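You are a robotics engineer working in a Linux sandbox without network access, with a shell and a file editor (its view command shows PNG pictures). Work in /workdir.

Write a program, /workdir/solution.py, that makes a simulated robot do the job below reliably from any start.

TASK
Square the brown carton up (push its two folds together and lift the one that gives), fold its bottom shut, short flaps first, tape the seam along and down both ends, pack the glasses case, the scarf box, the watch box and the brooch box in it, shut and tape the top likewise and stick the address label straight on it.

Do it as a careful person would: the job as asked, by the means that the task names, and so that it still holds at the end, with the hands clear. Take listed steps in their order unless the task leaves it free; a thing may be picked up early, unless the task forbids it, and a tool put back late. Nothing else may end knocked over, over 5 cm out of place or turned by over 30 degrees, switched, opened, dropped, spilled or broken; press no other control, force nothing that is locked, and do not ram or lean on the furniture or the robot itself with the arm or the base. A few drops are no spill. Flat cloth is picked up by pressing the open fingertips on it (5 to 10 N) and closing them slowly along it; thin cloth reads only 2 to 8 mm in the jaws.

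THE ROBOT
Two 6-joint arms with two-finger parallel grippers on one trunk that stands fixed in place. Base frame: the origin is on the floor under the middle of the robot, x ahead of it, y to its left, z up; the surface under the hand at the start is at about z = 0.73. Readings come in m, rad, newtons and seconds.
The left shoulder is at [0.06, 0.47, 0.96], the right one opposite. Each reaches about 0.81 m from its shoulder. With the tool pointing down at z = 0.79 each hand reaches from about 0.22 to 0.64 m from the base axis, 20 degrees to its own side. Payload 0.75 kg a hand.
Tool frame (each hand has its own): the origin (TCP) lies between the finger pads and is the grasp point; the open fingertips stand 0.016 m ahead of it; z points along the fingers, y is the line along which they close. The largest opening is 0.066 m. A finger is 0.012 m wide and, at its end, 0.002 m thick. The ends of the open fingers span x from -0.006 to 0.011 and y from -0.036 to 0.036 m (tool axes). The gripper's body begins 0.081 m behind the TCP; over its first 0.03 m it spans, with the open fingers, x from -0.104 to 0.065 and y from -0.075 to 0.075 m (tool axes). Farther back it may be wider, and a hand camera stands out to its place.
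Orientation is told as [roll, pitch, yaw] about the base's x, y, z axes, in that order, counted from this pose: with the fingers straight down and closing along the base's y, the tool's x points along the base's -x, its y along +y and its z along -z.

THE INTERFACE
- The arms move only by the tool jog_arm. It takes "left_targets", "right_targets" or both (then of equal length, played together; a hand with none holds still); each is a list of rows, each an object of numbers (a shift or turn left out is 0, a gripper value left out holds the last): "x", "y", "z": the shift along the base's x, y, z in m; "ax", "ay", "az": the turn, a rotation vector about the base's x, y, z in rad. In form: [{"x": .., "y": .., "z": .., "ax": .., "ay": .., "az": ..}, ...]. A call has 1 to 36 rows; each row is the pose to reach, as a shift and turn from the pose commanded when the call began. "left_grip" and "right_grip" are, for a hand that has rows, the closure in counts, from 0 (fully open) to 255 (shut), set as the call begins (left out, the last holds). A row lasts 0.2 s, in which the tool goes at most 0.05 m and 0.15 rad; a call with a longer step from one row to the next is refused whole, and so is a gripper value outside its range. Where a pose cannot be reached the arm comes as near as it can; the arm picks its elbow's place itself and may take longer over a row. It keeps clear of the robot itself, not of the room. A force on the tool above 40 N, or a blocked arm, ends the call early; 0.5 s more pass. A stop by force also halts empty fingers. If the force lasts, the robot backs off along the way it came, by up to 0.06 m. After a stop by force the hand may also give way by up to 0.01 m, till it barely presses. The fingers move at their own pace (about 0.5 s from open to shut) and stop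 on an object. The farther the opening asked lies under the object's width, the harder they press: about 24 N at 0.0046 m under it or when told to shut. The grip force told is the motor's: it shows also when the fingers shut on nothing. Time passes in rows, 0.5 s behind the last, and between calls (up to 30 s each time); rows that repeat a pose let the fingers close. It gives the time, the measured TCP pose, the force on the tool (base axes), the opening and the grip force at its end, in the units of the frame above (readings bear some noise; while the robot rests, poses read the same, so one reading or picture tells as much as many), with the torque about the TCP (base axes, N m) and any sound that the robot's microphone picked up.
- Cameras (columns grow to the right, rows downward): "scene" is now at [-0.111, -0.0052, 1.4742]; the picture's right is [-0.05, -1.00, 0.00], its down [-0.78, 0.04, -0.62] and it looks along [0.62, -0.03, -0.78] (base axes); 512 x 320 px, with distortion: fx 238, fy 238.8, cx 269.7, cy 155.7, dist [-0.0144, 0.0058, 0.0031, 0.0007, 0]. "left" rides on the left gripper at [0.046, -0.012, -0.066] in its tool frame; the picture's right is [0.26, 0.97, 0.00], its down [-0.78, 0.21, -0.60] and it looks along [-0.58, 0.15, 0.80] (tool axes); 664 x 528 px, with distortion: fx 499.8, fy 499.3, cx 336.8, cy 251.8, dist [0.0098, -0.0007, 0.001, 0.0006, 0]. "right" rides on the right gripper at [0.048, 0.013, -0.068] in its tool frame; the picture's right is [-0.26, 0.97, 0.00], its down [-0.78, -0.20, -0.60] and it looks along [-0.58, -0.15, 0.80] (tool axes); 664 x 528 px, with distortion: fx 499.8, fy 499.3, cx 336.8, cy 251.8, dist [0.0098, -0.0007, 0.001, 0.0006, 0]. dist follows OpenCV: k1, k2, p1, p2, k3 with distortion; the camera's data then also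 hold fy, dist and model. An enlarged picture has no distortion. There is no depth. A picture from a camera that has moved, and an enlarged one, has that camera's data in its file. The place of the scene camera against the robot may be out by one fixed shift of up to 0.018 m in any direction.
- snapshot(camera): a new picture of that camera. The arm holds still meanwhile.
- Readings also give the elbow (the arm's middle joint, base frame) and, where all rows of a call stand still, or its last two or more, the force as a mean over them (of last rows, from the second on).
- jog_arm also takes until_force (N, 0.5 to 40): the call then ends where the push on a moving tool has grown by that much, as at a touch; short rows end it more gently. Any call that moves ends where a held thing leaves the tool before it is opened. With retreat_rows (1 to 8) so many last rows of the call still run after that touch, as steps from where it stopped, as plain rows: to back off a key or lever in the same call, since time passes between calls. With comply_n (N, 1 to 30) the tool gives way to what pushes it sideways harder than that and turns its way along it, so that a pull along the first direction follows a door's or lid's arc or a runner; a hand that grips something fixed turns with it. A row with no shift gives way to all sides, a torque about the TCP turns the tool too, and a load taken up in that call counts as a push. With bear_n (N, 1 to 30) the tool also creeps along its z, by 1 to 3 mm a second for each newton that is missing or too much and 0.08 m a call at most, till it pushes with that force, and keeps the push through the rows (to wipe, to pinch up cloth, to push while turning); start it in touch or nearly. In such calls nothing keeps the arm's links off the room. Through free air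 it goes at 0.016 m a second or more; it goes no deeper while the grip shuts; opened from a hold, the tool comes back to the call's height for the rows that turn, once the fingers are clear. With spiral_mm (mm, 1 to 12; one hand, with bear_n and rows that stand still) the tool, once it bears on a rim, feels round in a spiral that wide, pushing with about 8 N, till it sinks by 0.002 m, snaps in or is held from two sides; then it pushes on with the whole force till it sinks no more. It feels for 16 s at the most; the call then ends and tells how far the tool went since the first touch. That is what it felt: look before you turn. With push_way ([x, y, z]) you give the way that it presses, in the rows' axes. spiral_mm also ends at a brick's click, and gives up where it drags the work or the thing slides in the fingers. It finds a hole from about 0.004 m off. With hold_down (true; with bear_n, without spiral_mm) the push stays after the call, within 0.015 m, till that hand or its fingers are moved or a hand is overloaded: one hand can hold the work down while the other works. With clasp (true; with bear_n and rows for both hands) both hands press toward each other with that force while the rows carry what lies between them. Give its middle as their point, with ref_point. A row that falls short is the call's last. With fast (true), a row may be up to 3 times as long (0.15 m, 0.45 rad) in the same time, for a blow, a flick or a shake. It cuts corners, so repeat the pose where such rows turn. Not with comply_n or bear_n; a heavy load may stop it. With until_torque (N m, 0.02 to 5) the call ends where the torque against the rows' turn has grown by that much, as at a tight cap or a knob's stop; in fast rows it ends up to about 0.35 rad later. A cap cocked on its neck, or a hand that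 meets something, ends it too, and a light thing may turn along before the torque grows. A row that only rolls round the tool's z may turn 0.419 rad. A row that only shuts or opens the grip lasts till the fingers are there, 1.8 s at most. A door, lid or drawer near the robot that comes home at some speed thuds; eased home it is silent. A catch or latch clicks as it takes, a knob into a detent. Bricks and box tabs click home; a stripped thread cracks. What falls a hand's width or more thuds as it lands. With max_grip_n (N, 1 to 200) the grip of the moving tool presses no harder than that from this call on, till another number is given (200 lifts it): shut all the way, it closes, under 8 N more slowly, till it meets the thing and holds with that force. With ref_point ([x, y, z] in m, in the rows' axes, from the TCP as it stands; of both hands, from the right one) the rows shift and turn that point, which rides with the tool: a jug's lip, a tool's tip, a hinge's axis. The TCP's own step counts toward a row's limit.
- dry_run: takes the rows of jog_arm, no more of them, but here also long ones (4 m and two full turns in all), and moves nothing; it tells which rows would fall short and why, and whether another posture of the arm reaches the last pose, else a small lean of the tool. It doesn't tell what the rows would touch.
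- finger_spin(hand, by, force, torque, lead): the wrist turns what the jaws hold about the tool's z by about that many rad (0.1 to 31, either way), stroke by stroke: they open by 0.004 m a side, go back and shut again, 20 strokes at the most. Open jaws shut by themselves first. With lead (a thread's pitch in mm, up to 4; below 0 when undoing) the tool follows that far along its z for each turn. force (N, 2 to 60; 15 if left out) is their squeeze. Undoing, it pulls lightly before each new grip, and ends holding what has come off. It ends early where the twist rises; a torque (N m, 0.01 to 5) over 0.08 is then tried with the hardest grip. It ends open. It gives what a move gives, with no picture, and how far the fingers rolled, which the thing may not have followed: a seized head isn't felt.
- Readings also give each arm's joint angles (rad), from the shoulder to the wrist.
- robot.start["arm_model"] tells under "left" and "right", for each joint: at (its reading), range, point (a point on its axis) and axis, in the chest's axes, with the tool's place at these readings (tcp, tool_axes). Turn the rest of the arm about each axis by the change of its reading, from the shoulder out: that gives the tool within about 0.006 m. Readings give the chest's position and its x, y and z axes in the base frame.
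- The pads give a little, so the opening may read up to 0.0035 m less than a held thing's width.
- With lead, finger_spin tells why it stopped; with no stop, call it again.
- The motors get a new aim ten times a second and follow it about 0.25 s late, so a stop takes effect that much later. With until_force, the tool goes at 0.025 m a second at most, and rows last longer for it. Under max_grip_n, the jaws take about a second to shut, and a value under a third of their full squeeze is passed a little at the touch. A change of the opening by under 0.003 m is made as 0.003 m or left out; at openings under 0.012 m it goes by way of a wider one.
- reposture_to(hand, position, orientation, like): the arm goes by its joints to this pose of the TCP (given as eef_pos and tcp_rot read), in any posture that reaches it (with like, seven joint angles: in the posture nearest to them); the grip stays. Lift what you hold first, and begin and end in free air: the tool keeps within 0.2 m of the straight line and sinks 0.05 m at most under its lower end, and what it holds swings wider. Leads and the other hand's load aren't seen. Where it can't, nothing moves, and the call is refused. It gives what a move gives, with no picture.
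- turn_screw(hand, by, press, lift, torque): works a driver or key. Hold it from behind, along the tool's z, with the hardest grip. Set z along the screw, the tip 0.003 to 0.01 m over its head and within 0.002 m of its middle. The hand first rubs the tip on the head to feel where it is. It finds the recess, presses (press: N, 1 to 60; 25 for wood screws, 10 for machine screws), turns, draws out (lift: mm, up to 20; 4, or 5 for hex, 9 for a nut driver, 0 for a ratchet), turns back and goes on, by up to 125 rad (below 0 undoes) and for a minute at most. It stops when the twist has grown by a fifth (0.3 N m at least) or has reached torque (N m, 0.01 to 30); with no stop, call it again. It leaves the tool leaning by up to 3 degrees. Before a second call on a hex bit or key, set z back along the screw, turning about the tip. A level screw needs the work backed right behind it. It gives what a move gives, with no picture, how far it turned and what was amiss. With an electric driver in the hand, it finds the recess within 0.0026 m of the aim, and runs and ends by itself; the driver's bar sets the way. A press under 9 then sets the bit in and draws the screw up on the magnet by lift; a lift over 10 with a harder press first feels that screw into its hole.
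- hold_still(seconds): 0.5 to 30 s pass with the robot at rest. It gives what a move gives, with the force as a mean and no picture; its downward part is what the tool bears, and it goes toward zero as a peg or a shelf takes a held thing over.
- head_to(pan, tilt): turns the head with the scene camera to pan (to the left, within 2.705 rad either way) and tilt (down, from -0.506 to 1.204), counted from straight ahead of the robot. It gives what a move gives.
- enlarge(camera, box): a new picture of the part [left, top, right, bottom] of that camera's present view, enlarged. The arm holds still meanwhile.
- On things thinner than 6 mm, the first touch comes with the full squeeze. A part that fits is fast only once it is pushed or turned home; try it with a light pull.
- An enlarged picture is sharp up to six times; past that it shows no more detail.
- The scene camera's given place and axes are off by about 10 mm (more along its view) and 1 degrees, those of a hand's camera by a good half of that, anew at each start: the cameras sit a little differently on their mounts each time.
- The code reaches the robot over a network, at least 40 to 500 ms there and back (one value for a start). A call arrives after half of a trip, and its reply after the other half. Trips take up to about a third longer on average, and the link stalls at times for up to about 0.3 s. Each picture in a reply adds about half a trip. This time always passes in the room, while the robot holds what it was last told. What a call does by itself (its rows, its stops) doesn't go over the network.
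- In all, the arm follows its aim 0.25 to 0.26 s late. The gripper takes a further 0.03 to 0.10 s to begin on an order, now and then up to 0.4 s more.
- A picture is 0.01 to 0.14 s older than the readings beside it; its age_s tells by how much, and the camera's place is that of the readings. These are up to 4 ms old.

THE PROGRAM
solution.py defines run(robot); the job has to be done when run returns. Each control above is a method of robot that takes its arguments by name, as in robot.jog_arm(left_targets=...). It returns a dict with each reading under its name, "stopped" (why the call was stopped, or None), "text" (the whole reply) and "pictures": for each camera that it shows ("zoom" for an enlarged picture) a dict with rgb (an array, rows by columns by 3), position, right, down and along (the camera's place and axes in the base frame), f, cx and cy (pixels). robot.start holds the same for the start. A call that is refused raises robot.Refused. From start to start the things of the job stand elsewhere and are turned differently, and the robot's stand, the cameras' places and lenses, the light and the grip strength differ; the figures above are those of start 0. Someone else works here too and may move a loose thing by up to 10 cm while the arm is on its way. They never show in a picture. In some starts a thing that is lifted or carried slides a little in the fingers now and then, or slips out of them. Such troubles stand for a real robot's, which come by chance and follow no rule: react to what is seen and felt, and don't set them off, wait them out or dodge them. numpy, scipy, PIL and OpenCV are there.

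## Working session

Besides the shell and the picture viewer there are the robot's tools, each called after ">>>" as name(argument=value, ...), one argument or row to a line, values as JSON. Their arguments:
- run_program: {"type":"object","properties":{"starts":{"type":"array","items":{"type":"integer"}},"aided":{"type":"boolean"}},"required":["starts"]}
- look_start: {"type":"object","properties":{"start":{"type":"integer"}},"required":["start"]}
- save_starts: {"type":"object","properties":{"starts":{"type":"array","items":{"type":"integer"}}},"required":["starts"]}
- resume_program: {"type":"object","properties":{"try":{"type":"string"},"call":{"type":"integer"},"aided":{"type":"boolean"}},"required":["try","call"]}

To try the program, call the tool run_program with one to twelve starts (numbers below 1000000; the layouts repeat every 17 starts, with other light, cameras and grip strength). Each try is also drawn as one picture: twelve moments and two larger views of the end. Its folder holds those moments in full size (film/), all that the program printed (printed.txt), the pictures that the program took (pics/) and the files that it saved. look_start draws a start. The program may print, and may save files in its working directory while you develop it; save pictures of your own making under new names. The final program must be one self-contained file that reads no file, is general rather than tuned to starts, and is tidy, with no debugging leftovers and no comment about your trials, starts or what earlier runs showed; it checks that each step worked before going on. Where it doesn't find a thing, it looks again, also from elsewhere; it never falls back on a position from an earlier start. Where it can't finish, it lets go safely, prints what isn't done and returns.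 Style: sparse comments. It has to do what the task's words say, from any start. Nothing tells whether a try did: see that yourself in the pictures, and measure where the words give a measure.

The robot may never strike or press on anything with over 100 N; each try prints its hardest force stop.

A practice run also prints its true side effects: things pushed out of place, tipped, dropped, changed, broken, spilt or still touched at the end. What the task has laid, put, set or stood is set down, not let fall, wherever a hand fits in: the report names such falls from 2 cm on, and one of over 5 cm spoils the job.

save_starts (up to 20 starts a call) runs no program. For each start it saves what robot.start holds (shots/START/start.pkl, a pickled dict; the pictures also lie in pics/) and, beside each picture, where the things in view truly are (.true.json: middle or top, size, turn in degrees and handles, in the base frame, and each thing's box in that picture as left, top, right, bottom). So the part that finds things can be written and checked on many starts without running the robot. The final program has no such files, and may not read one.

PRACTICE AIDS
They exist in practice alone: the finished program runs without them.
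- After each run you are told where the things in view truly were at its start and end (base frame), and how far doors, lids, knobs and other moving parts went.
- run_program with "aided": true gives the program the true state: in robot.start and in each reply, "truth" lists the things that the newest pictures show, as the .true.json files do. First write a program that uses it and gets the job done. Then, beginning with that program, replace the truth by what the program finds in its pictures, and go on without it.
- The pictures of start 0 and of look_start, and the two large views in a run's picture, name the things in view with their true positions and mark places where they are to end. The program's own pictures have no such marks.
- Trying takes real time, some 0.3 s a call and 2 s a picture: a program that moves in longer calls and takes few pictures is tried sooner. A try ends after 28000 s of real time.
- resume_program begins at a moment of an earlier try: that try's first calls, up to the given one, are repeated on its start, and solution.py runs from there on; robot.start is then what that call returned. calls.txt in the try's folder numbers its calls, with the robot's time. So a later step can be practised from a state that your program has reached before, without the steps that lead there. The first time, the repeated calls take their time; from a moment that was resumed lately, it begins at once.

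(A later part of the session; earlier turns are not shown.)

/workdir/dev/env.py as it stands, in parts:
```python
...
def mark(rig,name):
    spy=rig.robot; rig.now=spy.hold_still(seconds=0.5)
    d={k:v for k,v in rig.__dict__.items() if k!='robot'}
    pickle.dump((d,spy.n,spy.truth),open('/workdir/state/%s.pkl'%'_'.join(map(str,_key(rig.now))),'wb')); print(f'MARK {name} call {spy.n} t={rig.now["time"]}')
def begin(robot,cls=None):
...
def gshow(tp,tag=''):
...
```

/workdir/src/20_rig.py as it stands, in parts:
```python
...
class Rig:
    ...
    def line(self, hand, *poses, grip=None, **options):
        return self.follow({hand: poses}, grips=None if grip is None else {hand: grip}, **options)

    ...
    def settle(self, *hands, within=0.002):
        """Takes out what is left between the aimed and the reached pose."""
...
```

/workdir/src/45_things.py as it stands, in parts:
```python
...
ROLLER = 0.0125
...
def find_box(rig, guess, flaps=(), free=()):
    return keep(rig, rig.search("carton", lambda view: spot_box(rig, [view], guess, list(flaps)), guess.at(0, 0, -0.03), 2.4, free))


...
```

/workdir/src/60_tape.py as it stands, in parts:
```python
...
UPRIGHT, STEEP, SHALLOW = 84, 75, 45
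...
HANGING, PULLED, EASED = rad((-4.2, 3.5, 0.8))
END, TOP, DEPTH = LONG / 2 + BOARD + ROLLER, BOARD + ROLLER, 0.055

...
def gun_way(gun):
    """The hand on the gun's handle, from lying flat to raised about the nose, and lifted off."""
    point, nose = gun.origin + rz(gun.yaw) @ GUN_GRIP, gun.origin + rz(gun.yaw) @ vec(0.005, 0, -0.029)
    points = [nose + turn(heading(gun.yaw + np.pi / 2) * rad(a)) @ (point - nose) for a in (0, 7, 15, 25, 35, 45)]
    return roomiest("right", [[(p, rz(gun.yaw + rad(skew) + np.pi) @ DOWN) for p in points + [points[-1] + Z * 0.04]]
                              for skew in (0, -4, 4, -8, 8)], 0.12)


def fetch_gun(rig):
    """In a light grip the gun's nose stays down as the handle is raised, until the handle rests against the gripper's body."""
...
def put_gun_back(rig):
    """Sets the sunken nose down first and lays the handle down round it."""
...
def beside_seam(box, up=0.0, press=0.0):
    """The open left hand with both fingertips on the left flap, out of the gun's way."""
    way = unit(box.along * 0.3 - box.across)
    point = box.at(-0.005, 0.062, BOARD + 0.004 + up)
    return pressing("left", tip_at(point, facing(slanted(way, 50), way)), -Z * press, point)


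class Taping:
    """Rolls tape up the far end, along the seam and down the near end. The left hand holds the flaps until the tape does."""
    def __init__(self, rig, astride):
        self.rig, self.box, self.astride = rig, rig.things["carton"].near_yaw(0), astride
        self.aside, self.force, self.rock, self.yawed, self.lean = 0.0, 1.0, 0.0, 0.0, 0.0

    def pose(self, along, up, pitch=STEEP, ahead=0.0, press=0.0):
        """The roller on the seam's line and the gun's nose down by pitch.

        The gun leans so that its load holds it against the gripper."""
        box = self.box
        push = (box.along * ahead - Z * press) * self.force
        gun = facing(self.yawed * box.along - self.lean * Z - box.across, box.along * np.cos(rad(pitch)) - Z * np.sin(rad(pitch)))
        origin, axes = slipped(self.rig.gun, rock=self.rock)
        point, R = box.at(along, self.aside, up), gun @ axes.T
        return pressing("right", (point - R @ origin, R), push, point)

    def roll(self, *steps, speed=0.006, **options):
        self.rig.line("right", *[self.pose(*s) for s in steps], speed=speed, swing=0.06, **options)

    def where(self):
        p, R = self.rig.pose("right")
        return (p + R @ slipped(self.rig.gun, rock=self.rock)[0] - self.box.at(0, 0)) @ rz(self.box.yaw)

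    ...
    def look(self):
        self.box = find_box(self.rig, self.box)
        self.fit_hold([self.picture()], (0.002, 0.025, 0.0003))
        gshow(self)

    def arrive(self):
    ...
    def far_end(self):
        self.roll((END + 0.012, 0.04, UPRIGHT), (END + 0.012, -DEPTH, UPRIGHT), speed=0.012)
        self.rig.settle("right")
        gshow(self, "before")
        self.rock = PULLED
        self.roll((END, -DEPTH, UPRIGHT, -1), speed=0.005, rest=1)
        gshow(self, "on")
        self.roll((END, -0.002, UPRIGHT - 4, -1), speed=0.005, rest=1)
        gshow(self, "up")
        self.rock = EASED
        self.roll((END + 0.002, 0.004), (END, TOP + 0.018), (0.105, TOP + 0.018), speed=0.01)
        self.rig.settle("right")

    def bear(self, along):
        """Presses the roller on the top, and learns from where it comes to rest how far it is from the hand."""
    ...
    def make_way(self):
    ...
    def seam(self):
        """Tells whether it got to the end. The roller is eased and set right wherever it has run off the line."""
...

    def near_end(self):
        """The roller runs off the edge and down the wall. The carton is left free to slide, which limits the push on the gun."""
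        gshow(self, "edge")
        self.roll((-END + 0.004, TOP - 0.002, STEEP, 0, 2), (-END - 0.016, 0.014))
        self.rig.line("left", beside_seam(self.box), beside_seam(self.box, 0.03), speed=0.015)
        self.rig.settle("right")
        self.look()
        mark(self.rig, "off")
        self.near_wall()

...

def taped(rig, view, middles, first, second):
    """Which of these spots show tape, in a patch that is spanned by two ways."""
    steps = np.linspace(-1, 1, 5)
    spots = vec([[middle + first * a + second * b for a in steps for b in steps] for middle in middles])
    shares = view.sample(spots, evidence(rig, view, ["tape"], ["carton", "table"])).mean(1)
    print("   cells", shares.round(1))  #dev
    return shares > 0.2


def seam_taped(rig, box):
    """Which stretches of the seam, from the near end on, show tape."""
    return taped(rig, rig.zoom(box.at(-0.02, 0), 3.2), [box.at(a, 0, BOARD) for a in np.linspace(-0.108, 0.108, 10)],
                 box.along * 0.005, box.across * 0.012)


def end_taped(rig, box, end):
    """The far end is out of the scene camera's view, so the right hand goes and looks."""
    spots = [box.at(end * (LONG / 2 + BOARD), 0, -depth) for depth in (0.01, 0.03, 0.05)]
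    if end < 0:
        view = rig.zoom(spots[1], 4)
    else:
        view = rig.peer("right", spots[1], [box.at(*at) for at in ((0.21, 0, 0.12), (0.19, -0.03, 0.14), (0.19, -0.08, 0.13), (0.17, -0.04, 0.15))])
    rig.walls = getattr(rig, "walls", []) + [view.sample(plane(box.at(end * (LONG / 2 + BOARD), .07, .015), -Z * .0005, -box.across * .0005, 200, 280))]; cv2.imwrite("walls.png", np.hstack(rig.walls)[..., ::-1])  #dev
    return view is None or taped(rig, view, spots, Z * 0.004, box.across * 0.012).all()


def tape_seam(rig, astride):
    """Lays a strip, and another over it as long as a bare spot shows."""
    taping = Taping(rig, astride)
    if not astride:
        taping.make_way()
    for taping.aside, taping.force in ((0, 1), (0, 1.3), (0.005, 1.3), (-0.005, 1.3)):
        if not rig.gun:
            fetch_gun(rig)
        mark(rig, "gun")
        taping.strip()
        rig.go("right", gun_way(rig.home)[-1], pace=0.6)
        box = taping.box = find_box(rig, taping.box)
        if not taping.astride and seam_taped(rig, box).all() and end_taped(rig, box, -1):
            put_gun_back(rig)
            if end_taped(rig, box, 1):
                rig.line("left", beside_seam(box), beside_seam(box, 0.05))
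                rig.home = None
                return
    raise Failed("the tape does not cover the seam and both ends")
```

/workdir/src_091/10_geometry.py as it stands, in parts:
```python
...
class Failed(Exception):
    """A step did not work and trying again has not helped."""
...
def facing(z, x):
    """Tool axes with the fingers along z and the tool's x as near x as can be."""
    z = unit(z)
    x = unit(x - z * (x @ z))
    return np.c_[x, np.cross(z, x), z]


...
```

```bash
cd /workdir && cat src/50_carton.py
```

```text
# Handling the carton

HOLD = -0.05
HIGH_RIM, LOW_RIM = TABLE + FLAP + WALL + 0.001, TABLE + WALL + 0.002


def free_place(rig, x, y, yaw, rim, flaps=(0, 0, 0, 0), play=0.04):
    """The carton as near this place as the things round it allow."""
    edge = vec([(a, b, 0) for a in np.linspace(-1, 1, 9) for b in np.linspace(-1, 1, 7)]) * (LONG / 2 + BOARD, SHORT / 2 + BOARD, 0)
    foot, others = edge @ rz(rad(yaw)).T + vec(x, y, TABLE), rig.others("table", *CARTON)
    moves = [vec(a, b, 0) for a, b in itertools.product(np.linspace(-play, play, 9), repeat=2)]
    move = max(moves, key=lambda m: min(gap_to_blocks(foot + m, 0, others), 0.014) - 0.15 * norm(m)
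               + min(foot[:, 0].min() + m[0] - rig.edge + 0.03, 0))
    return Box(vec(x, y, 0) + move, rad(yaw), rim, flaps)


def roomiest(hand, ways, enough=0.3):
    """Of several ways for a hand, the one that keeps its joints farthest from their ends."""
    def worth(way):
        q = vec([inverse(hand, *pose) for pose in way])
        jump = abs(np.diff(q, axis=0)).max() if len(q) > 1 else 0
        return min(min(slack(hand, pose) for pose in way), enough) - (jump > 2) - 0.02 * abs(q[:, 5]).max() * (enough > 0.2)
    return max(ways, key=worth)


def pusher(sleeve, angle, push=0.0, press=0.0, clear=0.0, above=0.0):
    """The right hand with its fingers' sides on the fold that rises.

    As the walls stand up it leans over them and bears down with one finger's edge, so that the carton does not slide."""
    left, a = sleeve.left, rad(angle)
    corner = sleeve.middle - left * (LONG / 2 + clear) + SHORT * (Z * np.sin(a) - left * np.cos(a)) + Z * (2 * BOARD + above)
    roll, slope = rad(np.interp(angle, (45, 85), (0, 45))), rad(np.interp(angle, (20, 45, 95, 135), (6, 25, 72, 64)))
    taper = np.arctan(0.2 * np.cos(roll) + 0.46 * np.sin(roll))
    normal = left * np.cos(slope) - Z * np.sin(slope)
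    R = turn(normal * rad(np.interp(angle, (70, 135), (0, -30)))) @ facing(slanted(-left, np.degrees(slope - taper)), left) @ rz(-roll)
    back = np.interp(angle, (0, 60, 90), (0.01, 0.015, 0.028))
    point = vec(0.0075 + 0.2 * back, (0.016 + 0.46 * back) * min(roll * 4, 1), 0.016 - back)
    return pressing("right", (corner - R @ point, R), unit(sleeve.middle + left * LONG / 2 - corner) * push + normal * press, corner)


def stopper(sleeve, push=0.0, press=0.0, clear=0.0, above=0.0, tilt=21):
    """The left hand with its tips on the table and their corners against the fold that stays down, as high as its crease."""
    point = sleeve.middle + sleeve.left * (LONG / 2 + clear) + Z * (BOARD + above)
    R = facing(slanted(-sleeve.left, tilt), -sleeve.left)
    return pressing("left", (point - R @ vec(0.009, 0, 0.0155), R), -sleeve.left * push - Z * press, point)


def room_to_square(rig, sleeve):
    """The least gap between the other things and the hands or the carton, if it is squared here."""
    others = rig.others("table", *CARTON)
    upright = clasping(sleeve.middle + Z * 0.11 - sleeve.axis * 0.02, sleeve.left, LONG / 2 + 0.03, -sleeve.axis, np.eye(3), 0 * Z)
    reach = [slack("left", stopper(sleeve, clear=0.01, above=0.07)), *[slack(h, upright[h]) for h in HANDS],
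             *[slack("right", pusher(sleeve, *at)) for at in ((2,), (135,), (82, 0, 0, 0, 0.07))]]
    return min((min(reach) - 0.06) * 0.1, clearance("left", stopper(sleeve, clear=0.008), others, hand_points(0.012)),
               clearance("right", pusher(sleeve, 2, clear=0.008), others, hand_points(0.03)),
               *[gap_to_blocks(Sleeve(sleeve.middle, sleeve.yaw, rad(a)).skin(), 0, others) for a in (2, 20, 45, 90, 135)],
               (sleeve.middle[0] - rig.edge - 0.085) * 0.2)


def better_place(rig, sleeve):
    """Where the flat carton can be dragged straight, with more room to square it; None if it has enough."""
    room, others = room_to_square(rig, sleeve), rig.others("table", "platform", *CARTON)
    if room > 0.001:
        return None
    least = min(gap_to_blocks(sleeve.skin(), 0, others), 0.002) - 0.002
    best, score = None, room + 0.002
    for move in itertools.product(np.arange(-0.14, 0.15, 0.01), np.arange(-0.1, 0.11, 0.01), [0]):
        cost = 0.04 * norm(move)
        if 0.012 - cost > score and gap_to_blocks(np.vstack([sleeve.skin() + vec(move) * t for t in (0.25, 0.5, 0.75, 1)]), 0, others) > least:
            place = Sleeve(sleeve.middle + move, sleeve.yaw, FLAT)
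            worth = min(room_to_square(rig, place), 0.012) - cost
            if worth > score:
                best, score = place, worth
    return best


def drag(rig, sleeve, target):
    """Moves the flat carton with the right hand's fingertips pressed on its middle."""
    def hand(middle, up=0.0, press=0.0):
        point = middle - sleeve.left * 0.09 + Z * (0.008 + up)
        return pressing("right", tip_at(point, facing(-Z, -sleeve.axis)), -Z * press, point)

    def miss():
        return (hand(target.middle)[0] - rig.pose("right")[0]) * (1, 1, 0)

    rig.go("right", hand(sleeve.middle, 0.05 + sleeve.rise[2]), grip=FULL)
    if apart(find_sleeve(rig, sleeve.centre, [sleeve.angle], HANDS), sleeve) > 0.01:
        return
    rig.go("right", hand(sleeve.middle, 0.012 + sleeve.rise[2]))
    rig.line("right", hand(sleeve.middle), hand(sleeve.middle, 0, 6), hand(target.middle, 0, 6), speed=0.007, rest=1)
    beyond = 0 * Z
    for _ in range(3):
        if norm(miss()) > 0.003 and norm(beyond) < 0.04:
            beyond = beyond + miss() * min(1, 0.02 / norm(miss()))
            rig.line("right", hand(target.middle + beyond, 0, 6), speed=0.007, rest=1)
    reached = target.middle - miss()
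    rig.line("right", hand(reached, 0, 6), hand(reached), hand(reached, 0.06), speed=0.012)


def raise_walls(rig, sleeve, tilt):
    """Pushes the two folds together and lifts the right one until the walls stand. Tells whether they did."""
    def hands(s, above):
        return {"left": stopper(s, 0, 0, 0.006, above, tilt), "right": pusher(s, np.degrees(s.angle), 0, 0, 0.006, above)}

    def squeeze(*steps, **options):
        rig.lead([{"left": stopper(s, 0.8 * push, 3, tilt=tilt), "right": pusher(s, max(a, angle), push if angle < 10 else min(push, 6))}
                  for a, push in steps], **options)
        return norm(rig.tip("left") - rig.tip("right"))

    rig.travel(hands(sleeve, 0.07), grips={"left": 0.012, "right": 0.03})
    s = find_sleeve(rig, sleeve.centre, [sleeve.angle], HANDS)
    if apart(s, sleeve) > 0.008:
        return False
    angle, most = np.degrees(s.angle), min(15, 6.5 / (s.middle[0] - 0.29 * s.left[0] - 0.06))
    rig.travel(hands(s, 0.02))
    rig.lead([hands(s, 0.006)], speed=0.015)
    rig.settle(*HANDS, within=0.001)
    rig.lead([{"left": stopper(s, 0, 1, 0.004, tilt=tilt), "right": pusher(s, angle, clear=0.004)}], speed=0.005, rest=1)
    squeeze((2, 3), (5, 5), speed=0.006, rest=1)
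    span = squeeze((5, most), speed=0.003, rest=7)
    rig.note("squeezed")
    shrunk = span - squeeze((10, most), (18, 10), (28, 7), speed=0.006, rest=1)
    rig.note(f"raised {shrunk * 1000:.0f}")
    if shrunk < 0.005 and angle < 10:
        squeeze((5, 6), (2, 2), speed=0.01)
        rig.lead([hands(s, 0.003), hands(s, 0.06)], speed=0.01)
        return False
    rig.lead([{"left": stopper(s, back, max(0, 3 - 200 * up), clear, up, lean), "right": pusher(s, max(a, angle), push, press)}
              for a, push, press, back, clear, up, lean in
              ((45, 5, 0, 3, 0, 0, tilt), (60, 2, 2, 2, 0, 0, tilt), (73, 0, 4, 1.5, 0, 0.012, 27), (84, 0, 4, 1, 0, 0.035, 35),
               (95, 0, 4, 0.5, 0.008, 0.05, 40))], speed=0.01, rest=2)
    rig.note("stood")
    rig.line("left", stopper(s, 0, 0, 0.04, 0.07, 40), stopper(s, 0, 0, 0.1, 0.15, 34), stopper(s, 0, 0, 0.2, 0.2))
    return True


def overbend(rig, sleeve, seconds):
    """Bends the walls past square for a while, so that they spring back to square."""
    rig.note("alone")
    rig.line("right", *[pusher(sleeve, a, 0, 4) for a in (100, 110, 120, 128)], pusher(sleeve, 135, 0, 6), speed=0.012, rest=2)
    rig.note("overbent")
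    rig.robot.hold_still(seconds=seconds)
    rig.line("right", *[pusher(sleeve, a, above=0.016 * min(1, (135 - a) / 25)) for a in (125, 110, 95, 85)],
             pusher(sleeve, 82, clear=0.04, above=0.07), speed=0.02)


def square_up(rig):
    seconds, drags = 10, 0
    for tilt in (21, 21, 21, 25, 18, 21, 25, 18, 21, 25, 18, 21):
        sleeve = rig.things["carton"]
        if sleeve.angle > rad(85 if seconds < 30 else 80):
            return
        target = sleeve.angle < rad(35) and drags < 5 and better_place(rig, Sleeve(sleeve.middle, sleeve.yaw, FLAT))
        angles = FLAT, rad(15), rad(45), SQUARE
        try:
            if target:
                drags += 1
                drag(rig, sleeve, target)
            elif raise_walls(rig, sleeve, tilt):
                overbend(rig, rig.things["carton"], seconds)
                seconds, angles = min(2 * seconds, 30), angles[::-1]
        except Failed as trouble:
            print("Squaring again:", trouble)
            rig.withdraw(*HANDS)
        find_sleeve(rig, rig.things["carton"].centre, angles, HANDS)
    raise Failed("the carton does not open")


def clasping(centre, n, half, side, roll, offset, push=0.0):
    """Both hands' tips on two opposite walls: the shut left hand is the pivot, the open right one does the turning."""
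    R = facing(n, roll @ side)
    axes = {"left": facing(slanted(heading(rad(-75)) - 1.5 * n, 81), -Z - 0.35 * X), "right": turn(R[:, 1] * -rad(10) * R[2, 0]) @ R}
    out = {}
    for hand, R in axes.items():
        point, inward = centre + SIDE[hand] * n * half + roll @ offset, -SIDE[hand] * n
        corner = R @ vec(0.0045, 0, 0) + inward * 0.005 * abs(inward @ R[:, 0])
        out[hand] = pressing(hand, tip_at(point - corner, R), inward * push, point)
    return out


def clasp(rig, thing, find, grasp, half, target, target_axis, angle, lift):
    """Takes the carton between the hands, turns it about the line between them and sets it down.

    Grasp gives the carton's centre, the way to the left hand, the right hand's x and how far the tips are off the centre."""
    def hands(centre, n, gap, roll, push=0.0):
        swung = rz(bearing(n) - bearing(axis))
        return clasping(centre, n, half + gap, swung @ side, turn(n * roll), swung @ offset, push)

    def hover(thing):
        nonlocal middle, axis, side, offset
        middle, axis, side, offset = grasp(thing)
        rig.travel(hands(middle + Z * 0.04, axis, 0.03, 0), grips={"left": 0, "right": 0.06})

    push = 6
    middle, axis, side, offset = grasp(thing)
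    middle, axis, side, offset = grasp(approach(thing, hover, find))
    rig.lead([hands(middle, axis, 0.012, 0)], speed=0.02)
    rig.settle(*HANDS)
    rig.lead([hands(middle, axis, 0, 0, push)], speed=0.008, rest=1)
    rig.note("clasped")
    top = vec(target[0], target[1], lift)
    steps = [hands(middle + Z * 0.03, axis, 0, 0, push)]
    for t in np.linspace(0, 1, 1 + int(abs(angle) / rad(10)))[1:]:
        s = min(1, 0.3 + 0.7 * abs(angle) * t / rad(30))
        steps.append(hands(middle + (top - middle) * s, unit(axis + (target_axis - axis) * min(1, 2 * t)), 0, angle * t, push))
    rig.lead(steps, speed=0.02, swing=0.1, rest=1)
    rig.note("turned")
    rig.lead([hands(target, target_axis, 0, angle, push)], speed=0.012, rest=1)
    rig.note("down")
    rig.lead([hands(target, target_axis, 0.012, angle)], speed=0.01)
    rig.lead([hands(target + Z * 0.04, target_axis, 0.05, angle)])


def lying_grasp(sleeve):
    return sleeve.centre, sleeve.left, -sleeve.axis, Z * 0.018 - sleeve.axis * 0.022


def stand_on_top(rig, sleeve, place):
    """Stands the squared carton on its top flaps, with its long side from left to right."""
    clasp(rig, sleeve, lambda s: find_sleeve(rig, s.centre, [SQUARE], HANDS), lying_grasp, LONG / 2 + BOARD,
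          vec(place[0], place[1], TABLE + FLAP + WALL / 2), Y, np.pi / 2, 0.91)
    return find_box(rig, Box(place, np.pi / 2, TABLE + FLAP + WALL + 0.001), free=HANDS)


def turn_over(rig, box, place):
    clasp(rig, box, lambda b: find_box(rig, b, free=HANDS), lambda b: (b.at(0, 0, -WALL / 2), b.across, Z, -Z * 0.022), SHORT / 2 + BOARD,
          place.at(0, 0, 0.003 - WALL / 2), place.across, -np.pi, 0.925)
    return find_box(rig, place, free=HANDS)


def flap_way(hand, hinge, inward, arc, fingers, opening=FULL, side=1):
    """Poses that lead the leading fingertip round a hinge: (angle from upright, radius, force).

    The finger is on the flap's outside for side 1 and on its inside for side -1."""
    ways = []
    for sign in (1, -1):
        R = facing(fingers, sign * np.cross(Z, inward))
        finger = R @ vec(0.003, (opening / 2 + 0.001) * np.sign(R[:, 1] @ inward), 0.016)
        way = []
        for angle, radius, force in arc:
            out, onward = Z * np.cos(rad(angle)) + inward * np.sin(rad(angle)), inward * np.cos(rad(angle)) - Z * np.sin(rad(angle))
            point = hinge + out * radius - onward * BOARD * (side > 0)
            way.append(pressing(hand, (point - finger, R), onward * force * side, point))
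        ways.append(way)
    return roomiest(hand, ways)


def splay_long_flaps(rig):
    """Bends both long flaps outward, so that the hand fits between them. Their edges need not slide on the fingers."""
    def ways(box):
        out = {}
        for hand, tilt in (("left", 35), ("right", 25)):
            tips = [FLAP * heading(-rad(a)) - 0.018 * heading(-rad(max(a, tilt + 5))) for a in (-12, 0, 15, 30, 45, 60, 72, 82)]
            arc = [(np.degrees(bearing(t)), norm(t), 1.5 * (i > 1)) for i, t in enumerate(tips)]
            out[hand] = flap_way(hand, box.at(0, SIDE[hand] * SHORT / 2), -SIDE[hand] * box.across, arc,
                                 slanted(-SIDE[hand] * box.across, tilt) + box.along * 0.3 * (hand == "left"), 0.045, -1)
        return out

    def hover(box):
        rig.travel({h: (w[0][0] - w[0][1][:, 2] * 0.05, w[0][1]) for h, w in ways(box).items()}, grips=dict.fromkeys(HANDS, 0.045))

    for _ in range(3):
        box = approach(rig.things["carton"].near_yaw(0), hover, lambda b: find_box(rig, b, (1, 3), HANDS))
        rig.settle(*HANDS)
        rig.follow(ways(box), speed=0.012, rest=2)
        rig.note("splayed")
        rig.robot.hold_still(seconds=8)
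        rig.follow({h: [w[-2], w[-3], (w[-3][0] + Z * 0.07, w[-3][1])] for h, w in ways(box).items()}, speed=0.015)
        keep(rig, box.bent(0, -45))
        rig.park(*HANDS)
        box = find_box(rig, box.bent(0, -35), (1, 3), HANDS)
        if box.flaps[1::2].max() < -25:
            return
    raise Failed("the long flaps do not stay apart")


def fold_short_flaps(rig, packed):
    """Both short flaps at once, so that the carton stays put, and well past flat, so that they stay down.

    The open sleeve tends to shear under the push, which jams the flaps. Pushing a little off the middle holds it square."""
    depth, opening = (124, 0) if packed else (138, FULL)
    arc = [(-18, 0.11, 0) if packed else (-35, 0.075, 0), (-15, 0.055, 0)]
    arc += [(a, 0.045, 3) for a in range(0, depth - 4, 15)] + [(depth, 0.045, 5)]

    def ways(box):
        box = box.near_yaw(rad(130))
        fingers = {h: slanted(-SIDE[h] * box.along, 40) for h in HANDS}
        if packed:
            fingers = {"left": slanted(box.across - 0.5 * box.along, 38), "right": slanted(box.along, 8)}
        return {h: flap_way(h, box.at(SIDE[h] * LONG / 2, 0.03 if packed else SIDE[h] * aside, -0.004), -SIDE[h] * box.along,
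                            arc, fingers[h], opening) for h in HANDS}

    def hover(box):
        rig.travel({h: w[0] for h, w in ways(box).items()}, grips=dict.fromkeys(HANDS, opening))

    for aside in (0.008, 0.018, 0, 0.028):
        box = approach(rig.things["carton"], hover, lambda b: find_box(rig, b, free=HANDS))
        way = ways(box)
        rig.follow({h: w[1:2] for h, w in way.items()})
        rig.settle(*HANDS)
        rig.follow({h: w[2:9] for h, w in way.items()}, speed=0.01, rest=1)
        jammed = max(rig.pose(h)[0][2] - rig.aim[h][0][2] for h in HANDS) > 0.013
        fine(rig, f"level {jammed}")  #dev
        if not jammed:
            rig.follow({h: w[9:] for h, w in way.items()}, speed=0.01, rest=2)
            rig.note("bent")
            rig.robot.hold_still(seconds=10)
        rig.follow({h: [(rig.aim[h][0] + Z * 0.05, w[0][1]), (w[0][0] + Z * 0.03, w[0][1])] for h, w in way.items()}, speed=0.02)
        box = find_box(rig, box.folded({0: 30 if jammed else 75, 2: 30 if jammed else 75}), (0, 2), HANDS)
        rig.note(f"shorts {box.flaps.round()}")
        if box.flaps[::2].min() > 40 and not jammed:
            keep(rig, box.folded(dict.fromkeys((0, 2), 78 if packed else 88)))
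            return
    raise Failed("the short flaps do not stay down")


def slide(rig, box, target, flap):
    """Pinches an upright flap, given by the way from the middle to it, and slides the carton to the target."""
    def way(box):
        stages = [Box(box.middle + (target.middle - box.middle) * t, box.yaw + wrap(target.yaw - box.yaw) * t, box.rim)
                  for t in np.linspace(0, 1, 10)]
        return roomiest("right", [[(b.at(flap[0] * (LONG + BOARD) / 2, flap[1] * (SHORT + BOARD) / 2, FLAP - 0.022),
                                    facing(-Z, sign * (b.across if flap[0] else b.along))) for b in stages] for sign in (1, -1)])

    def hover(box):
        p, R = way(box)[0]
        rig.go("right", (p + Z * 0.06, R), grip=0.05)

    for _ in range(3):
        box = approach(box, hover, lambda b: find_box(rig, b, free=["right"]))
        rig.line("right", way(box)[0], speed=0.02)
        rig.settle("right")
        rig.grip("right", 0, max_grip_n=200)
        rig.line("right", *[(p + Z * 0.003, R) for p, R in way(box)], speed=0.012, swing=0.08)
        rig.settle("right")
        rig.note("swung")
        rig.grip("right", 0.04)
        rig.shift("right", Z * 0.06)
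        box = find_box(rig, Box(target.middle, target.yaw, box.rim, box.flaps), free=["right"])
        if apart(box, target) < 0.016:
            return box
    raise Failed("the carton does not follow the hand")


def on_seam(box, along, across=0.0, up=0.0, force=0 * Z):
    """The open left hand with its fingertips astride the seam."""
    way = unit(box.along - box.across)
    point = box.at(along, across, BOARD + 0.004 + up)
    return pressing("left", tip_at(point, facing(slanted(way, 42), -way)), force, point)


class Closing:
    """Folds both long flaps flat and leaves the left hand holding them down."""

    def __init__(self, rig):
        self.rig, self.box, self.force = rig, rig.things["carton"].near_yaw(0), 2.0

    def hand(self, hand, inward, up, push=0.0, press=0.0):
        """A hand with its leading fingertips so far inward of its flap's hinge and above it."""
        box = self.box
        if hand == "left":
            return on_seam(box, 0.035, SHORT / 2 + 0.031 - inward, up - BOARD, -box.across * push - Z * press)
        point = box.at(0.025, inward - SHORT / 2 - 0.008, up + 0.003)
        return pressing(hand, tip_at(point, facing(slanted(box.across, 35), box.across)), box.across * push - Z * press, point)

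    def on_flap(self, hand, angle):
        radius = np.interp(angle, (44, 60), (0.07, 0.069 if hand == "left" else 0.062))
        sin, cos = np.sin(rad(angle)), np.cos(rad(angle))
        press = max(self.force * sin, np.interp(angle, (45, 60, 75, 90), (0, 2, 4, 8.5)))
        return self.hand(hand, radius * sin - BOARD * cos, radius * cos + BOARD * sin, self.force * cos, press)

    def wedge(self, back, up, push=0.0):
        """The right hand across the short flaps, with its tips inside the left wall."""
        point = self.box.at(0, SHORT / 2 - 0.004 - back, up)
        return pressing("right", tip_at(point, facing(slanted(self.box.across, 56), -self.box.across)), self.box.across * push, point)

    def hover(self, box, poses):
        self.box = box
        self.rig.travel(poses(), grips=dict.fromkeys(HANDS, FULL))

    def approach(self, poses):
        approach(self.box, lambda box: self.hover(box, poses), lambda box: find_box(self.rig, box, free=HANDS))

    def bend(self, first, poses):
        """Bends flaps half way in, and pushes as hard as their creases turn out to need."""
        for angles in (range(first, 1, 15), [15], [30], [44], [44]):
            ways = {h: [poses(a)[h] for a in angles] for h in poses(0)}
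            self.rig.follow(ways, speed=0.012, rest=1)
            push = self.rig.effort({h: -SIDE[h] * self.box.across for h in ways})
            self.force = np.clip(push / np.cos(rad(angles[-1])) + 0.3, 1.5, 7)
            print(f"   crease {angles[-1]} {self.force:.1f}", end="")  #dev

    def lies_flat(self, *hands):
        tips = [(self.rig.tip(h) - self.box.at(0, 0)) @ rz(self.box.yaw) for h in hands]
        print("   tips", (vec(tips)[:, 1:] * 1000).round())  #dev
        if max(tip[2] for tip in tips) > 0.02 or max(abs(tip[1]) - 0.02 * (h == "left") for h, tip in zip(hands, tips)) > 0.058:
            raise Failed("a long flap does not go down")

    def both(self):
        self.approach(lambda: {h: self.hand(h, -0.035, 0.06) for h in HANDS})
        self.rig.settle(*HANDS)
        self.bend(-15, lambda a: {h: self.on_flap(h, a) for h in HANDS})
        self.rig.lead([{h: self.on_flap(h, a) for h in HANDS} for a in (60, 75, 90)], speed=0.01, rest=3)

    def left_first(self):
        """In the packed carton the short flaps stay half up, so the right hand holds them down for the left flap."""
        rig = self.rig
        self.approach(lambda: {"left": self.hand("left", -0.085, 0.055), "right": self.wedge(0.05, 0.11)})
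        rig.line("right", self.wedge(0.012, 0.04), speed=0.02)
        rig.settle(*HANDS)
        rig.line("right", self.wedge(0.008, 0), self.wedge(0.002, -0.018), speed=0.01, rest=1)
        rig.note("wedged")
        self.bend(-45, lambda a: {"left": self.on_flap("left", a), "right": self.wedge(0.002, -0.018, self.force * np.cos(rad(a)) * (a > -45))})
        rig.grip("right", 0.02, rest=6)
        rig.note("left half")
        rig.lead([{"left": self.on_flap("left", a), "right": self.wedge(back, up)} for a, back, up in
                  ((52, 0.015, -0.01), (60, 0.04, 0.005), (68, 0.075, 0.028), (76, 0.11, 0.06), (85, 0.14, 0.09), (90, 0.17, 0.12))], speed=0.012)
        rig.note("left flat")
        self.lies_flat("left")
        self.box = find_box(rig, self.box.folded({0: 90, 1: 90, 2: 90}), [3])

    def right_last(self):
        rig = self.rig
        rig.go("right", self.hand("right", -0.085, 0.055), grip=FULL)
        rig.line("left", self.hand("left", 0.065, BOARD, 0, 8), speed=0.01)
        self.bend(-45, lambda a: {"right": self.on_flap("right", a)})
        rig.line("right", *[self.on_flap("right", a) for a in (60, 75, 90)], speed=0.012, rest=3)

    def hold(self):
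        """The left hand goes astride the seam and takes the right flap over."""
        rig = self.rig
        rig.note("folded")
        box = self.box = find_box(rig, self.box.bent(90, 90))
        self.lies_flat(*HANDS)
        rig.line("left", self.hand("left", 0.07, BOARD + 0.004, 0, 3), on_seam(box, HOLD + 0.015, 0.02, 0.005, -box.across - Z * 2),
                 on_seam(box, HOLD, 0, 0.004, -box.across - Z * 2), speed=0.01, rest=1)
        rig.settle("left", within=0.006)
        rig.line("left", on_seam(box, HOLD, force=-Z * 9), speed=0.01, rest=1)
        rig.line("right", self.hand("right", 0.06, 0.04), self.hand("right", -0.03, 0.08))
        rig.note("held")
        box = find_box(rig, box)
        view = rig.zoom(box.at(0, 0), 3.2)
        gap = view.sample(plane(box.at(0, -0.04), box.along * 0.005, -box.across * 0.005, 7, 7), evidence(rig, view, ["carton"], []))
        print("   gap", gap.mean().round(2))  #dev
        if gap.mean() < 0.25:
            raise Failed("the right long flap does not stay down")


def fold_long_flaps(rig, packed):
    closing = Closing(rig)
    if packed and closing.box.flaps[1] < 40:
        closing.left_first()
        closing.right_last()
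    else:
        closing.both()
    closing.hold()
```

```bash
cd /workdir && python - <<'E'
import re
s=open('src/60_tape.py').read()
a=s.index("    def near_end(self):"); b=s.index("def taped(")
s=s[:a]+'''    def run_off(self):
        self.roll((-END + 0.004, TOP - 0.002, STEEP, 0, 2), (-END - 0.016, 0.014))

    def near_end(self):
        """The roller first nudges the free carton, which tells where the wall is. Then the left hand holds the carton again."""
        rig = self.rig
        rig.line("left", beside_seam(self.box), beside_seam(self.box, 0.03), speed=0.015)
        rig.settle("right")
        self.look()
        mark(self.rig, "off")
        self.rock, self.lean = HANGING, 0.3
        self.roll((-END - 0.022, 0.01, SHALLOW), (-END - 0.022, -0.006, SHALLOW), speed=0.012)
        rig.settle("right")
        self.roll((-END + 0.002, -0.006, SHALLOW), speed=0.004, rest=1)
        gshow(self, "slid")
        wall, box = self.where()[0], find_box(rig, self.box)
        rig.line("left", beside_seam(box), beside_seam(box, 0, 9), speed=0.01)
        self.roll((wall, -0.006, SHALLOW, 1.5), (wall, -DEPTH, SHALLOW, 1.5), speed=0.004, rest=1)
        gshow(self, "down")
        self.roll((wall - 0.025, -DEPTH, SHALLOW), (wall - 0.035, 0.06, SHALLOW), speed=0.012)
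        self.box, self.lean = box, 0.0

    def strip(self, far, top, near):
        self.arrive()
        if far:
            self.far_end()
        if top:
            if not self.seam():
                return
            self.run_off()
        elif near:
            self.roll((0.05, 0.06), (-0.09, 0.06), (-0.09, TOP + 0.018), speed=0.02)
            self.bear(-0.09)
            self.run_off()
        if top or near:
            self.near_end()


'''+s[b:]
s=s.replace("self.aside, self.force, self.rock, self.yawed, self.lean = 0.0, 1.0, 0.0, 0.0, 0.0","self.aside, self.force, self.rock, self.lean = 0.0, 1.0, 0.0, 0.0")
s=s.replace("facing(self.yawed * box.along - self.lean * Z - box.across,","facing(self.lean * Z - box.across,")
s=s.replace("(END, -DEPTH, UPRIGHT, -1)","(END, -DEPTH, UPRIGHT, -3)").replace("UPRIGHT - 4, -1)","UPRIGHT - 4, -3)")
s=s.replace("BOARD + ROLLER, 0.055","BOARD + ROLLER, 0.064")
s=s.replace("return view is None or taped(rig, view, spots, Z * 0.004, box.across * 0.012).all()","return taped(rig, view, spots, Z * 0.004, box.across * 0.012) if view else np.ones(3, bool)")
a=s.index("def tape_seam(")
s=s[:a]+'''def tape_seam(rig, astride):
    """Lays a strip, and more tape wherever a bare spot shows."""
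    taping, bare = Taping(rig, astride), (True, True, True)
    if not astride:
        taping.make_way()
    for taping.aside, taping.force in ((0, 1), (0, 1.3), (0.005, 1.3), (-0.005, 1.6)):
        fetch_gun(rig)
        mark(rig, "gun")
        taping.strip(*bare)
        put_gun_back(rig)
        box = taping.box = find_box(rig, taping.box)
        far, top, near = end_taped(rig, box, 1), seam_taped(rig, box), end_taped(rig, box, -1)
        bare = not far.all(), taping.astride or not top.all(), not near.all()
        if not any(bare):
            break
    if bare[1] or not (far[:2].all() and near[:2].all()):
        raise Failed("the tape does not cover the seam and both ends")
    rig.line("left", beside_seam(box), beside_seam(box, 0.05))
    rig.home = None
'''
open('src/60_tape.py','w').write(s)
E
cat > dev/step.py <<'E'
from env import *
def run(robot):
    rig=begin(robot); rig.verbose=0; rig.showfit=0
    import env
    f=env.fetch_gun
    def once(r):
        env.fetch_gun=f
    env.fetch_gun=once
    env.tape_seam(rig,True)
E
grep -n "ROLLER\b" src/*.py | head -3; grep -n "^GUN_\|^LONG\|^FLAP" src/45_things.py src/40_seeing.py; ls runs 2>/dev/null | tail -3; ls | head -30
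```

```text
src/45_things.py:116:ROLLER = 0.0125
src/45_things.py:118:GUN_ROLLER = prism(ROLLER * RING[::2], Z * 0.024, -Z * 0.024)
src/60_tape.py:7:GUN_STRIP = np.vstack([GUN_ROLLER, prism([(-0.105, 0.009, 0)], Z * 0.024, -Z * 0.024)])
src/45_things.py:5:LONG, SHORT, WALL, FLAP, BOARD = 0.24, 0.17, 0.101, 0.085, 0.0035
src/45_things.py:117:GUN_ROLL = prism(vec(-0.106, 0.061, 0) + 0.052 * RING, Z * 0.0245, -Z * 0.0245)
src/45_things.py:118:GUN_ROLLER = prism(ROLLER * RING[::2], Z * 0.024, -Z * 0.024)
src/45_things.py:119:GUN_HUB = vec(-0.106, 0.061, 0.024) + 0.0365 * RING
src/45_things.py:120:GUN_HANDLE = vec(-0.231, 0.037, 0) + rounded(vec(0.064, 0.011, 0.016), 0.004)
099_start0
100_start0
101_start0
data
dev
pics
runs
shots
solution.py
src
src_091
start0
state
v
```

>>> resume_program(
  try="093_start0",
  call=169,
  aided=true,
)

```text
start 0: the program ran to its end; ended at 758 s after 242 calls; force stops 0; side effects: carton back bottom is still touched; picture: runs/102_start0/film.png
truly, at the start (base frame, m): brown carton middle [0.343, -0.168, 0.732], turned -78.0 degrees; glasses case middle [0.329, 0.08, 0.748], turned -64.0 degrees; brown carton inside top [0.299, -0.177, 0.818], turned -78.0 degrees; scarf box middle [0.525, -0.018, 0.745], turned -105.0 degrees; watch box middle [0.261, 0.271, 0.75], turned 139.0 degrees; brooch box middle [0.442, 0.182, 0.744], turned 65.0 degrees; address label middle [0.556, 0.183, 0.805], turned -104.0 degrees; brown carton back top flap middle [0.47, -0.315, 0.742], turned to 0.0 degrees (shut 90.0, open 0.0); brown carton back wall middle [0.378, -0.334, 0.742], turned to 178.0 degrees (shut 90.0, open 0.0); brown carton front top flap middle [0.435, -0.148, 0.732], turned to 0.0 degrees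 (shut 90.0, open 0.0); brown carton left top flap middle [0.424, -0.115, 0.739], turned to 0.0 degrees (shut 90.0, open 0.0); brown carton left wall middle [0.336, -0.134, 0.739], turned to 2.0 degrees (shut 90.0, open 0.0); brown carton back bottom flap middle [0.286, -0.353, 0.742], turned to 0.0 degrees (shut 90.0, open 0.0); red tape gun middle [0.486, -0.506, 0.759], turned 17.0 degrees; brown carton front bottom flap middle [0.251, -0.187, 0.732], turned to 0.0 degrees (shut 90.0, open 0.0); brown carton left bottom flap middle [0.248, -0.152, 0.739], turned to 0.0 degrees (shut 90.0, open 0.0)
truly, at the end (base frame, m): brown carton middle [0.421, -0.265, 0.866], turned -20.0 degrees; glasses case middle [0.329, 0.08, 0.748], turned -64.0 degrees; brown carton inside top [0.451, -0.184, 0.911], turned -20.0 degrees; scarf box middle [0.527, -0.018, 0.745], turned -104.0 degrees; watch box middle [0.261, 0.271, 0.75], turned 139.0 degrees; brooch box middle [0.442, 0.182, 0.744], turned 65.0 degrees; address label middle [0.556, 0.183, 0.805], turned -104.0 degrees; brown carton back bottom flap middle [0.469, -0.144, 0.917], turned to 90.3 degrees (shut 90.0, open 0.0); brown carton back wall middle [0.484, -0.103, 0.866], turned to 91.2 degrees (shut 90.0, open 0.0); brown carton left bottom flap middle [0.379, -0.157, 0.913], turned to 90.3 degrees (shut 90.0, open 0.0); brown carton right bottom flap middle [0.526, -0.211, 0.913], turned to 90.6 degrees (shut 90.0, open 0.0); brown carton right wall middle [0.567, -0.227, 0.866], turned to 88.8 degrees (shut 90.0, open 0.0); brown carton front bottom flap middle [0.436, -0.225, 0.917], turned to 89.7 degrees (shut 90.0, open 0.0); brown carton left wall middle [0.338, -0.141, 0.866], turned to 88.8 degrees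 (shut 90.0, open 0.0); brown carton back top flap middle [0.484, -0.103, 0.773], turned to -0.1 degrees (shut 90.0, open 0.0); brown carton right top flap middle [0.567, -0.227, 0.777], turned to 0.0 degrees (shut 90.0, open 0.0)
truly, parts that move: brown carton back top flap turns from 90 (shut) to 0 (open) degrees: 0 at the start, -0.2 to 0.3 on the way, -0.1 at the end; brown carton back wall turns from 90 (shut) to 0 (open) degrees: 178 at the start, 91.2 to 178 on the way, 91.2 at the end; brown carton front top flap turns from 90 (shut) to 0 (open) degrees: 0 at the start, 0 to 2.4 on the way, 1.5 at the end; brown carton left top flap turns from 90 (shut) to 0 (open) degrees: 0 at the start, 0 to 0 on the way, 0 at the end; brown carton left wall turns from 90 (shut) to 0 (open) degrees: 2 at the start, 2 to 88.8 on the way, 88.8 at the end; brown carton back bottom flap turns from 90 (shut) to 0 (open) degrees: 0 at the start, 0 to 90.4 on the way, 90.3 at the end; brown carton front bottom flap turns from 90 (shut) to 0 (open) degrees: 0 at the start, 0 to 90.4 on the way, 89.7 at the end; brown carton left bottom flap turns from 90 (shut) to 0 (open) degrees: 0 at the start, 0 to 92 on the way, 90.3 at the end
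MARK off call 391 t=712.5
CRASH Traceback (most recent call last):
```

```bash
cd /workdir && cat dev/log.sh; dev/log.sh 102 230 | tail -50
```

```text
#!/bin/bash
# log.sh RUNPREFIX [width]
for d in /workdir/runs/$1*; do echo "== $d"; cut -c1-${2:-220} $(find $d -name log.txt | head -1); done
   up n [126   5   2] rock 3.5 TRUE [137   9   5] tw 4.4 droop 0.2 roll 0 tilt 90 box [ 421 -170]
   [287]>> heard: snap
   [288]>> heard: rip
   give -4.2   give 0.2   [290]>> heard: rip
   hold [-0.  -0.5] 0.2 match 0.96 0.23
    n [-154   -2   15] rock 0.8 TRUE [-145   -5   13] tw 0.6 droop 0.5 roll 0 tilt 89 box [ 421 -170]
MARK off call 296 t=515.3
   slid n [-136    2   -7] rock -4.2 TRUE [-135    1   -3] tw -3.4 droop 0.8 roll 1 tilt 75 box [ 432 -174]
   down n [-133    1  -60] rock -4.2 TRUE [-136   -3  -57] tw -4.5 droop 0.6 roll 2 tilt 76 box [ 432 -174]
   [306]>> heard: snap
   cells [1.  1.  0.9]
   cells [1. 1. 1. 1. 1. 1. 1. 1. 1. 1.]
   cells [-1. -1. -1.]
MARK gun call 328 t=581.4
   hold [-5.2 -1.5] 1.3 match 0.96 0.63
   [336]>> heard: rip
   give -5.0   give -3.3   give 1.0   [339]>> heard: rip
   hold [-0.  -2.3] 0.0 match 0.81 0.23
    n [-153   -4   13] rock -4.2 TRUE [-145   -8   13] tw -4.3 droop -0.3 roll 0 tilt 88 box [ 432 -174]
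MARK off call 345 t=615.4
   slid n [-136    4   -9] rock -4.2 TRUE [-136    4   -6] tw -4.1 droop 0.9 roll 0 tilt 74 box [ 440 -178]
   down n [-133    3  -61] rock -4.2 TRUE [-134    4  -58] tw -4.1 droop 0.9 roll 1 tilt 75 box [ 440 -178]
   [355]>> heard: snap
   cells [1. 1. 1.]
   cells [1. 1. 1. 1. 1. 1. 1. 1. 1. 1.]
   cells [-1. -1. -1.]
MARK gun call 375 t=679.6
   hold [-4.8 -1. ] 1.1 match 0.96 0.65
   [383]>> heard: rip
   give -5.0   give -2.4   give 0.4   [386]>> heard: rip
   hold [-0.  -1.2] 0.1 match 0.82 0.25
    n [-151   -8   15] rock -4.2 TRUE [-138  -11   14] tw -3.2 droop 0.1 roll 0 tilt 90 box [ 440 -178]
MARK off call 391 t=712.5
   slid n [-134   -4   -9] rock -4.2 TRUE [-134    2   -6] tw -3.0 droop 2.4 roll 0 tilt 75 box [ 452 -184]
   down n [-130   -5  -63] rock -4.2 TRUE [-135   -1  -62] tw -4.3 droop 2.1 roll 2 tilt 76 box [ 453 -184]
   [401]>> heard: snap
   cells [1.  1.  0.6]
   cells [1. 1. 1. 1. 1. 1. 1. 1. 1. 1.]
   cells [-1. -1. -1.]
CRASH Traceback (most recent call last):
  File "solution.py", line 7, in run
    step.run(robot)
    ~~~~~~~~^^^^^^^
  File "/workdir/dev/step.py", line 9, in run
    env.tape_seam(rig,True)
    ~~~~~~~~~~~~~^^^^^^^^^^
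  File "/workdir/src/60_tape.py", line 289, in tape_seam
    raise Failed("the tape does not cover the seam and both ends")
env.Failed: the tape does not cover the seam and both ends
```

```bash
cd /workdir && cat > dev/step.py <<'E'
from env import *
def run(robot):
    rig=begin(robot); rig.verbose=0; rig.showfit=0
    for n,(lean,F) in enumerate(((.22,1.5),(.16,1.5),(.08,1.5),(0,1.5))):
        print('VARIANT',lean,F)
        t=Taping(rig,False); t.rock=HANGING; S=45
        if n:
            box=t.box
            rig.line('left',beside_seam(box),beside_seam(box,0.03),speed=0.01)
            t.lean=lean
            rig.go('right',t.pose(-END-0.022,0.07,S),pace=0.6)
            t.look()
        t.lean=lean
        t.roll((-END - 0.022, 0.01, S), (-END - 0.022, -0.006, S), speed=0.012); rig.settle('right'); gshow(t,'before')
        t.roll((-END - 0.002, -0.006, S), speed=0.004, rest=1); gshow(t,'slid')
        old=t.box; box=find_box(rig,old); a=t.where()[0]
        rig.line('left',beside_seam(box),beside_seam(box,0,9),speed=0.01)
        t.roll((a,-0.006,S,F),(a,-DEPTH,S,F),speed=0.004,rest=1); gshow(t,'down')
        t.roll((a - 0.025, -DEPTH, S), (a - 0.035, 0.06, S), speed=0.012)
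        rig.go("right", gun_way(rig.home)[-1], pace=0.6)
        end_taped(rig,find_box(rig,box),-1)
E
```

```text
(no output)
```

>>> resume_program(
  try="102_start0",
  call=296,
  aided=true,
)

```text
start 0: the program ran to its end; ended at 515 s after 0 calls; force stops 0; side effects: tape gun is still touched; picture: runs/103_start0/film.png
truly, at the start (base frame, m): brown carton middle [0.343, -0.168, 0.732], turned -78.0 degrees; glasses case middle [0.329, 0.08, 0.748], turned -64.0 degrees; brown carton inside top [0.299, -0.177, 0.818], turned -78.0 degrees; scarf box middle [0.525, -0.018, 0.745], turned -105.0 degrees; watch box middle [0.261, 0.271, 0.75], turned 139.0 degrees; brooch box middle [0.442, 0.182, 0.744], turned 65.0 degrees; address label middle [0.556, 0.183, 0.805], turned -104.0 degrees; brown carton back top flap middle [0.47, -0.315, 0.742], turned to 0.0 degrees (shut 90.0, open 0.0); brown carton back wall middle [0.378, -0.334, 0.742], turned to 178.0 degrees (shut 90.0, open 0.0); brown carton front top flap middle [0.435, -0.148, 0.732], turned to 0.0 degrees (shut 90.0, open 0.0); brown carton left top flap middle [0.424, -0.115, 0.739], turned to 0.0 degrees (shut 90.0, open 0.0); brown carton left wall middle [0.336, -0.134, 0.739], turned to 2.0 degrees (shut 90.0, open 0.0); brown carton back bottom flap middle [0.286, -0.353, 0.742], turned to 0.0 degrees (shut 90.0, open 0.0); red tape gun middle [0.486, -0.506, 0.759], turned 17.0 degrees; brown carton front bottom flap middle [0.251, -0.187, 0.732], turned to 0.0 degrees (shut 90.0, open 0.0); brown carton left bottom flap middle [0.248, -0.152, 0.739], turned to 0.0 degrees (shut 90.0, open 0.0)
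truly, at the end (base frame, m): glasses case middle [0.329, 0.08, 0.748], turned -64.0 degrees; brown carton inside top [0.418, -0.169, 0.911], turned -22.0 degrees; scarf box middle [0.527, -0.018, 0.745], turned -104.0 degrees; watch box middle [0.261, 0.271, 0.75], turned 139.0 degrees; brooch box middle [0.442, 0.182, 0.744], turned 65.0 degrees; address label middle [0.556, 0.183, 0.805], turned -104.0 degrees; brown carton back bottom flap middle [0.437, -0.129, 0.917], turned to 90.3 degrees (shut 90.0, open 0.0); red tape gun middle [0.296, -0.122, 1.08], turned -26.0 degrees; brown carton left bottom flap middle [0.346, -0.141, 0.913], turned to 90.3 degrees (shut 90.0, open 0.0); brown carton front bottom flap middle [0.402, -0.209, 0.917], turned to 90.1 degrees (shut 90.0, open 0.0); brown carton left wall middle [0.306, -0.124, 0.866], turned to 88.8 degrees (shut 90.0, open 0.0); brown carton left top flap middle [0.306, -0.124, 0.777], turned to 0.0 degrees (shut 90.0, open 0.0); label feeder middle [0.581, 0.176, 0.767], turned -104.0 degrees; leaflet middle [0.778, -0.2, 0.863], turned -89.0 degrees; phone bridge middle [0.467, 0.295, 0.747], turned -90.0 degrees
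truly, parts that move: brown carton back top flap turns from 90 (shut) to 0 (open) degrees: 0 at the start, 0 to 0 on the way, 0 at the end; brown carton back wall turns from 90 (shut) to 0 (open) degrees: 178 at the start, 178 to 178 on the way, 178 at the end; brown carton front top flap turns from 90 (shut) to 0 (open) degrees: 0 at the start, 0 to 0 on the way, 0 at the end; brown carton left top flap turns from 90 (shut) to 0 (open) degrees: 0 at the start, 0 to 0 on the way, 0 at the end; brown carton left wall turns from 90 (shut) to 0 (open) degrees: 2 at the start, 2 to 88.8 on the way, 88.8 at the end; brown carton back bottom flap turns from 90 (shut) to 0 (open) degrees: 0 at the start, 0 to 90.3 on the way, 90.3 at the end; brown carton front bottom flap turns from 90 (shut) to 0 (open) degrees: 0 at the start, 0 to 90.3 on the way, 90.1 at the end; brown carton left bottom flap turns from 90 (shut) to 0 (open) degrees: 0 at the start, 0 to 90.6 on the way, 90.3 at the end
CRASH Traceback (most recent call last):
```

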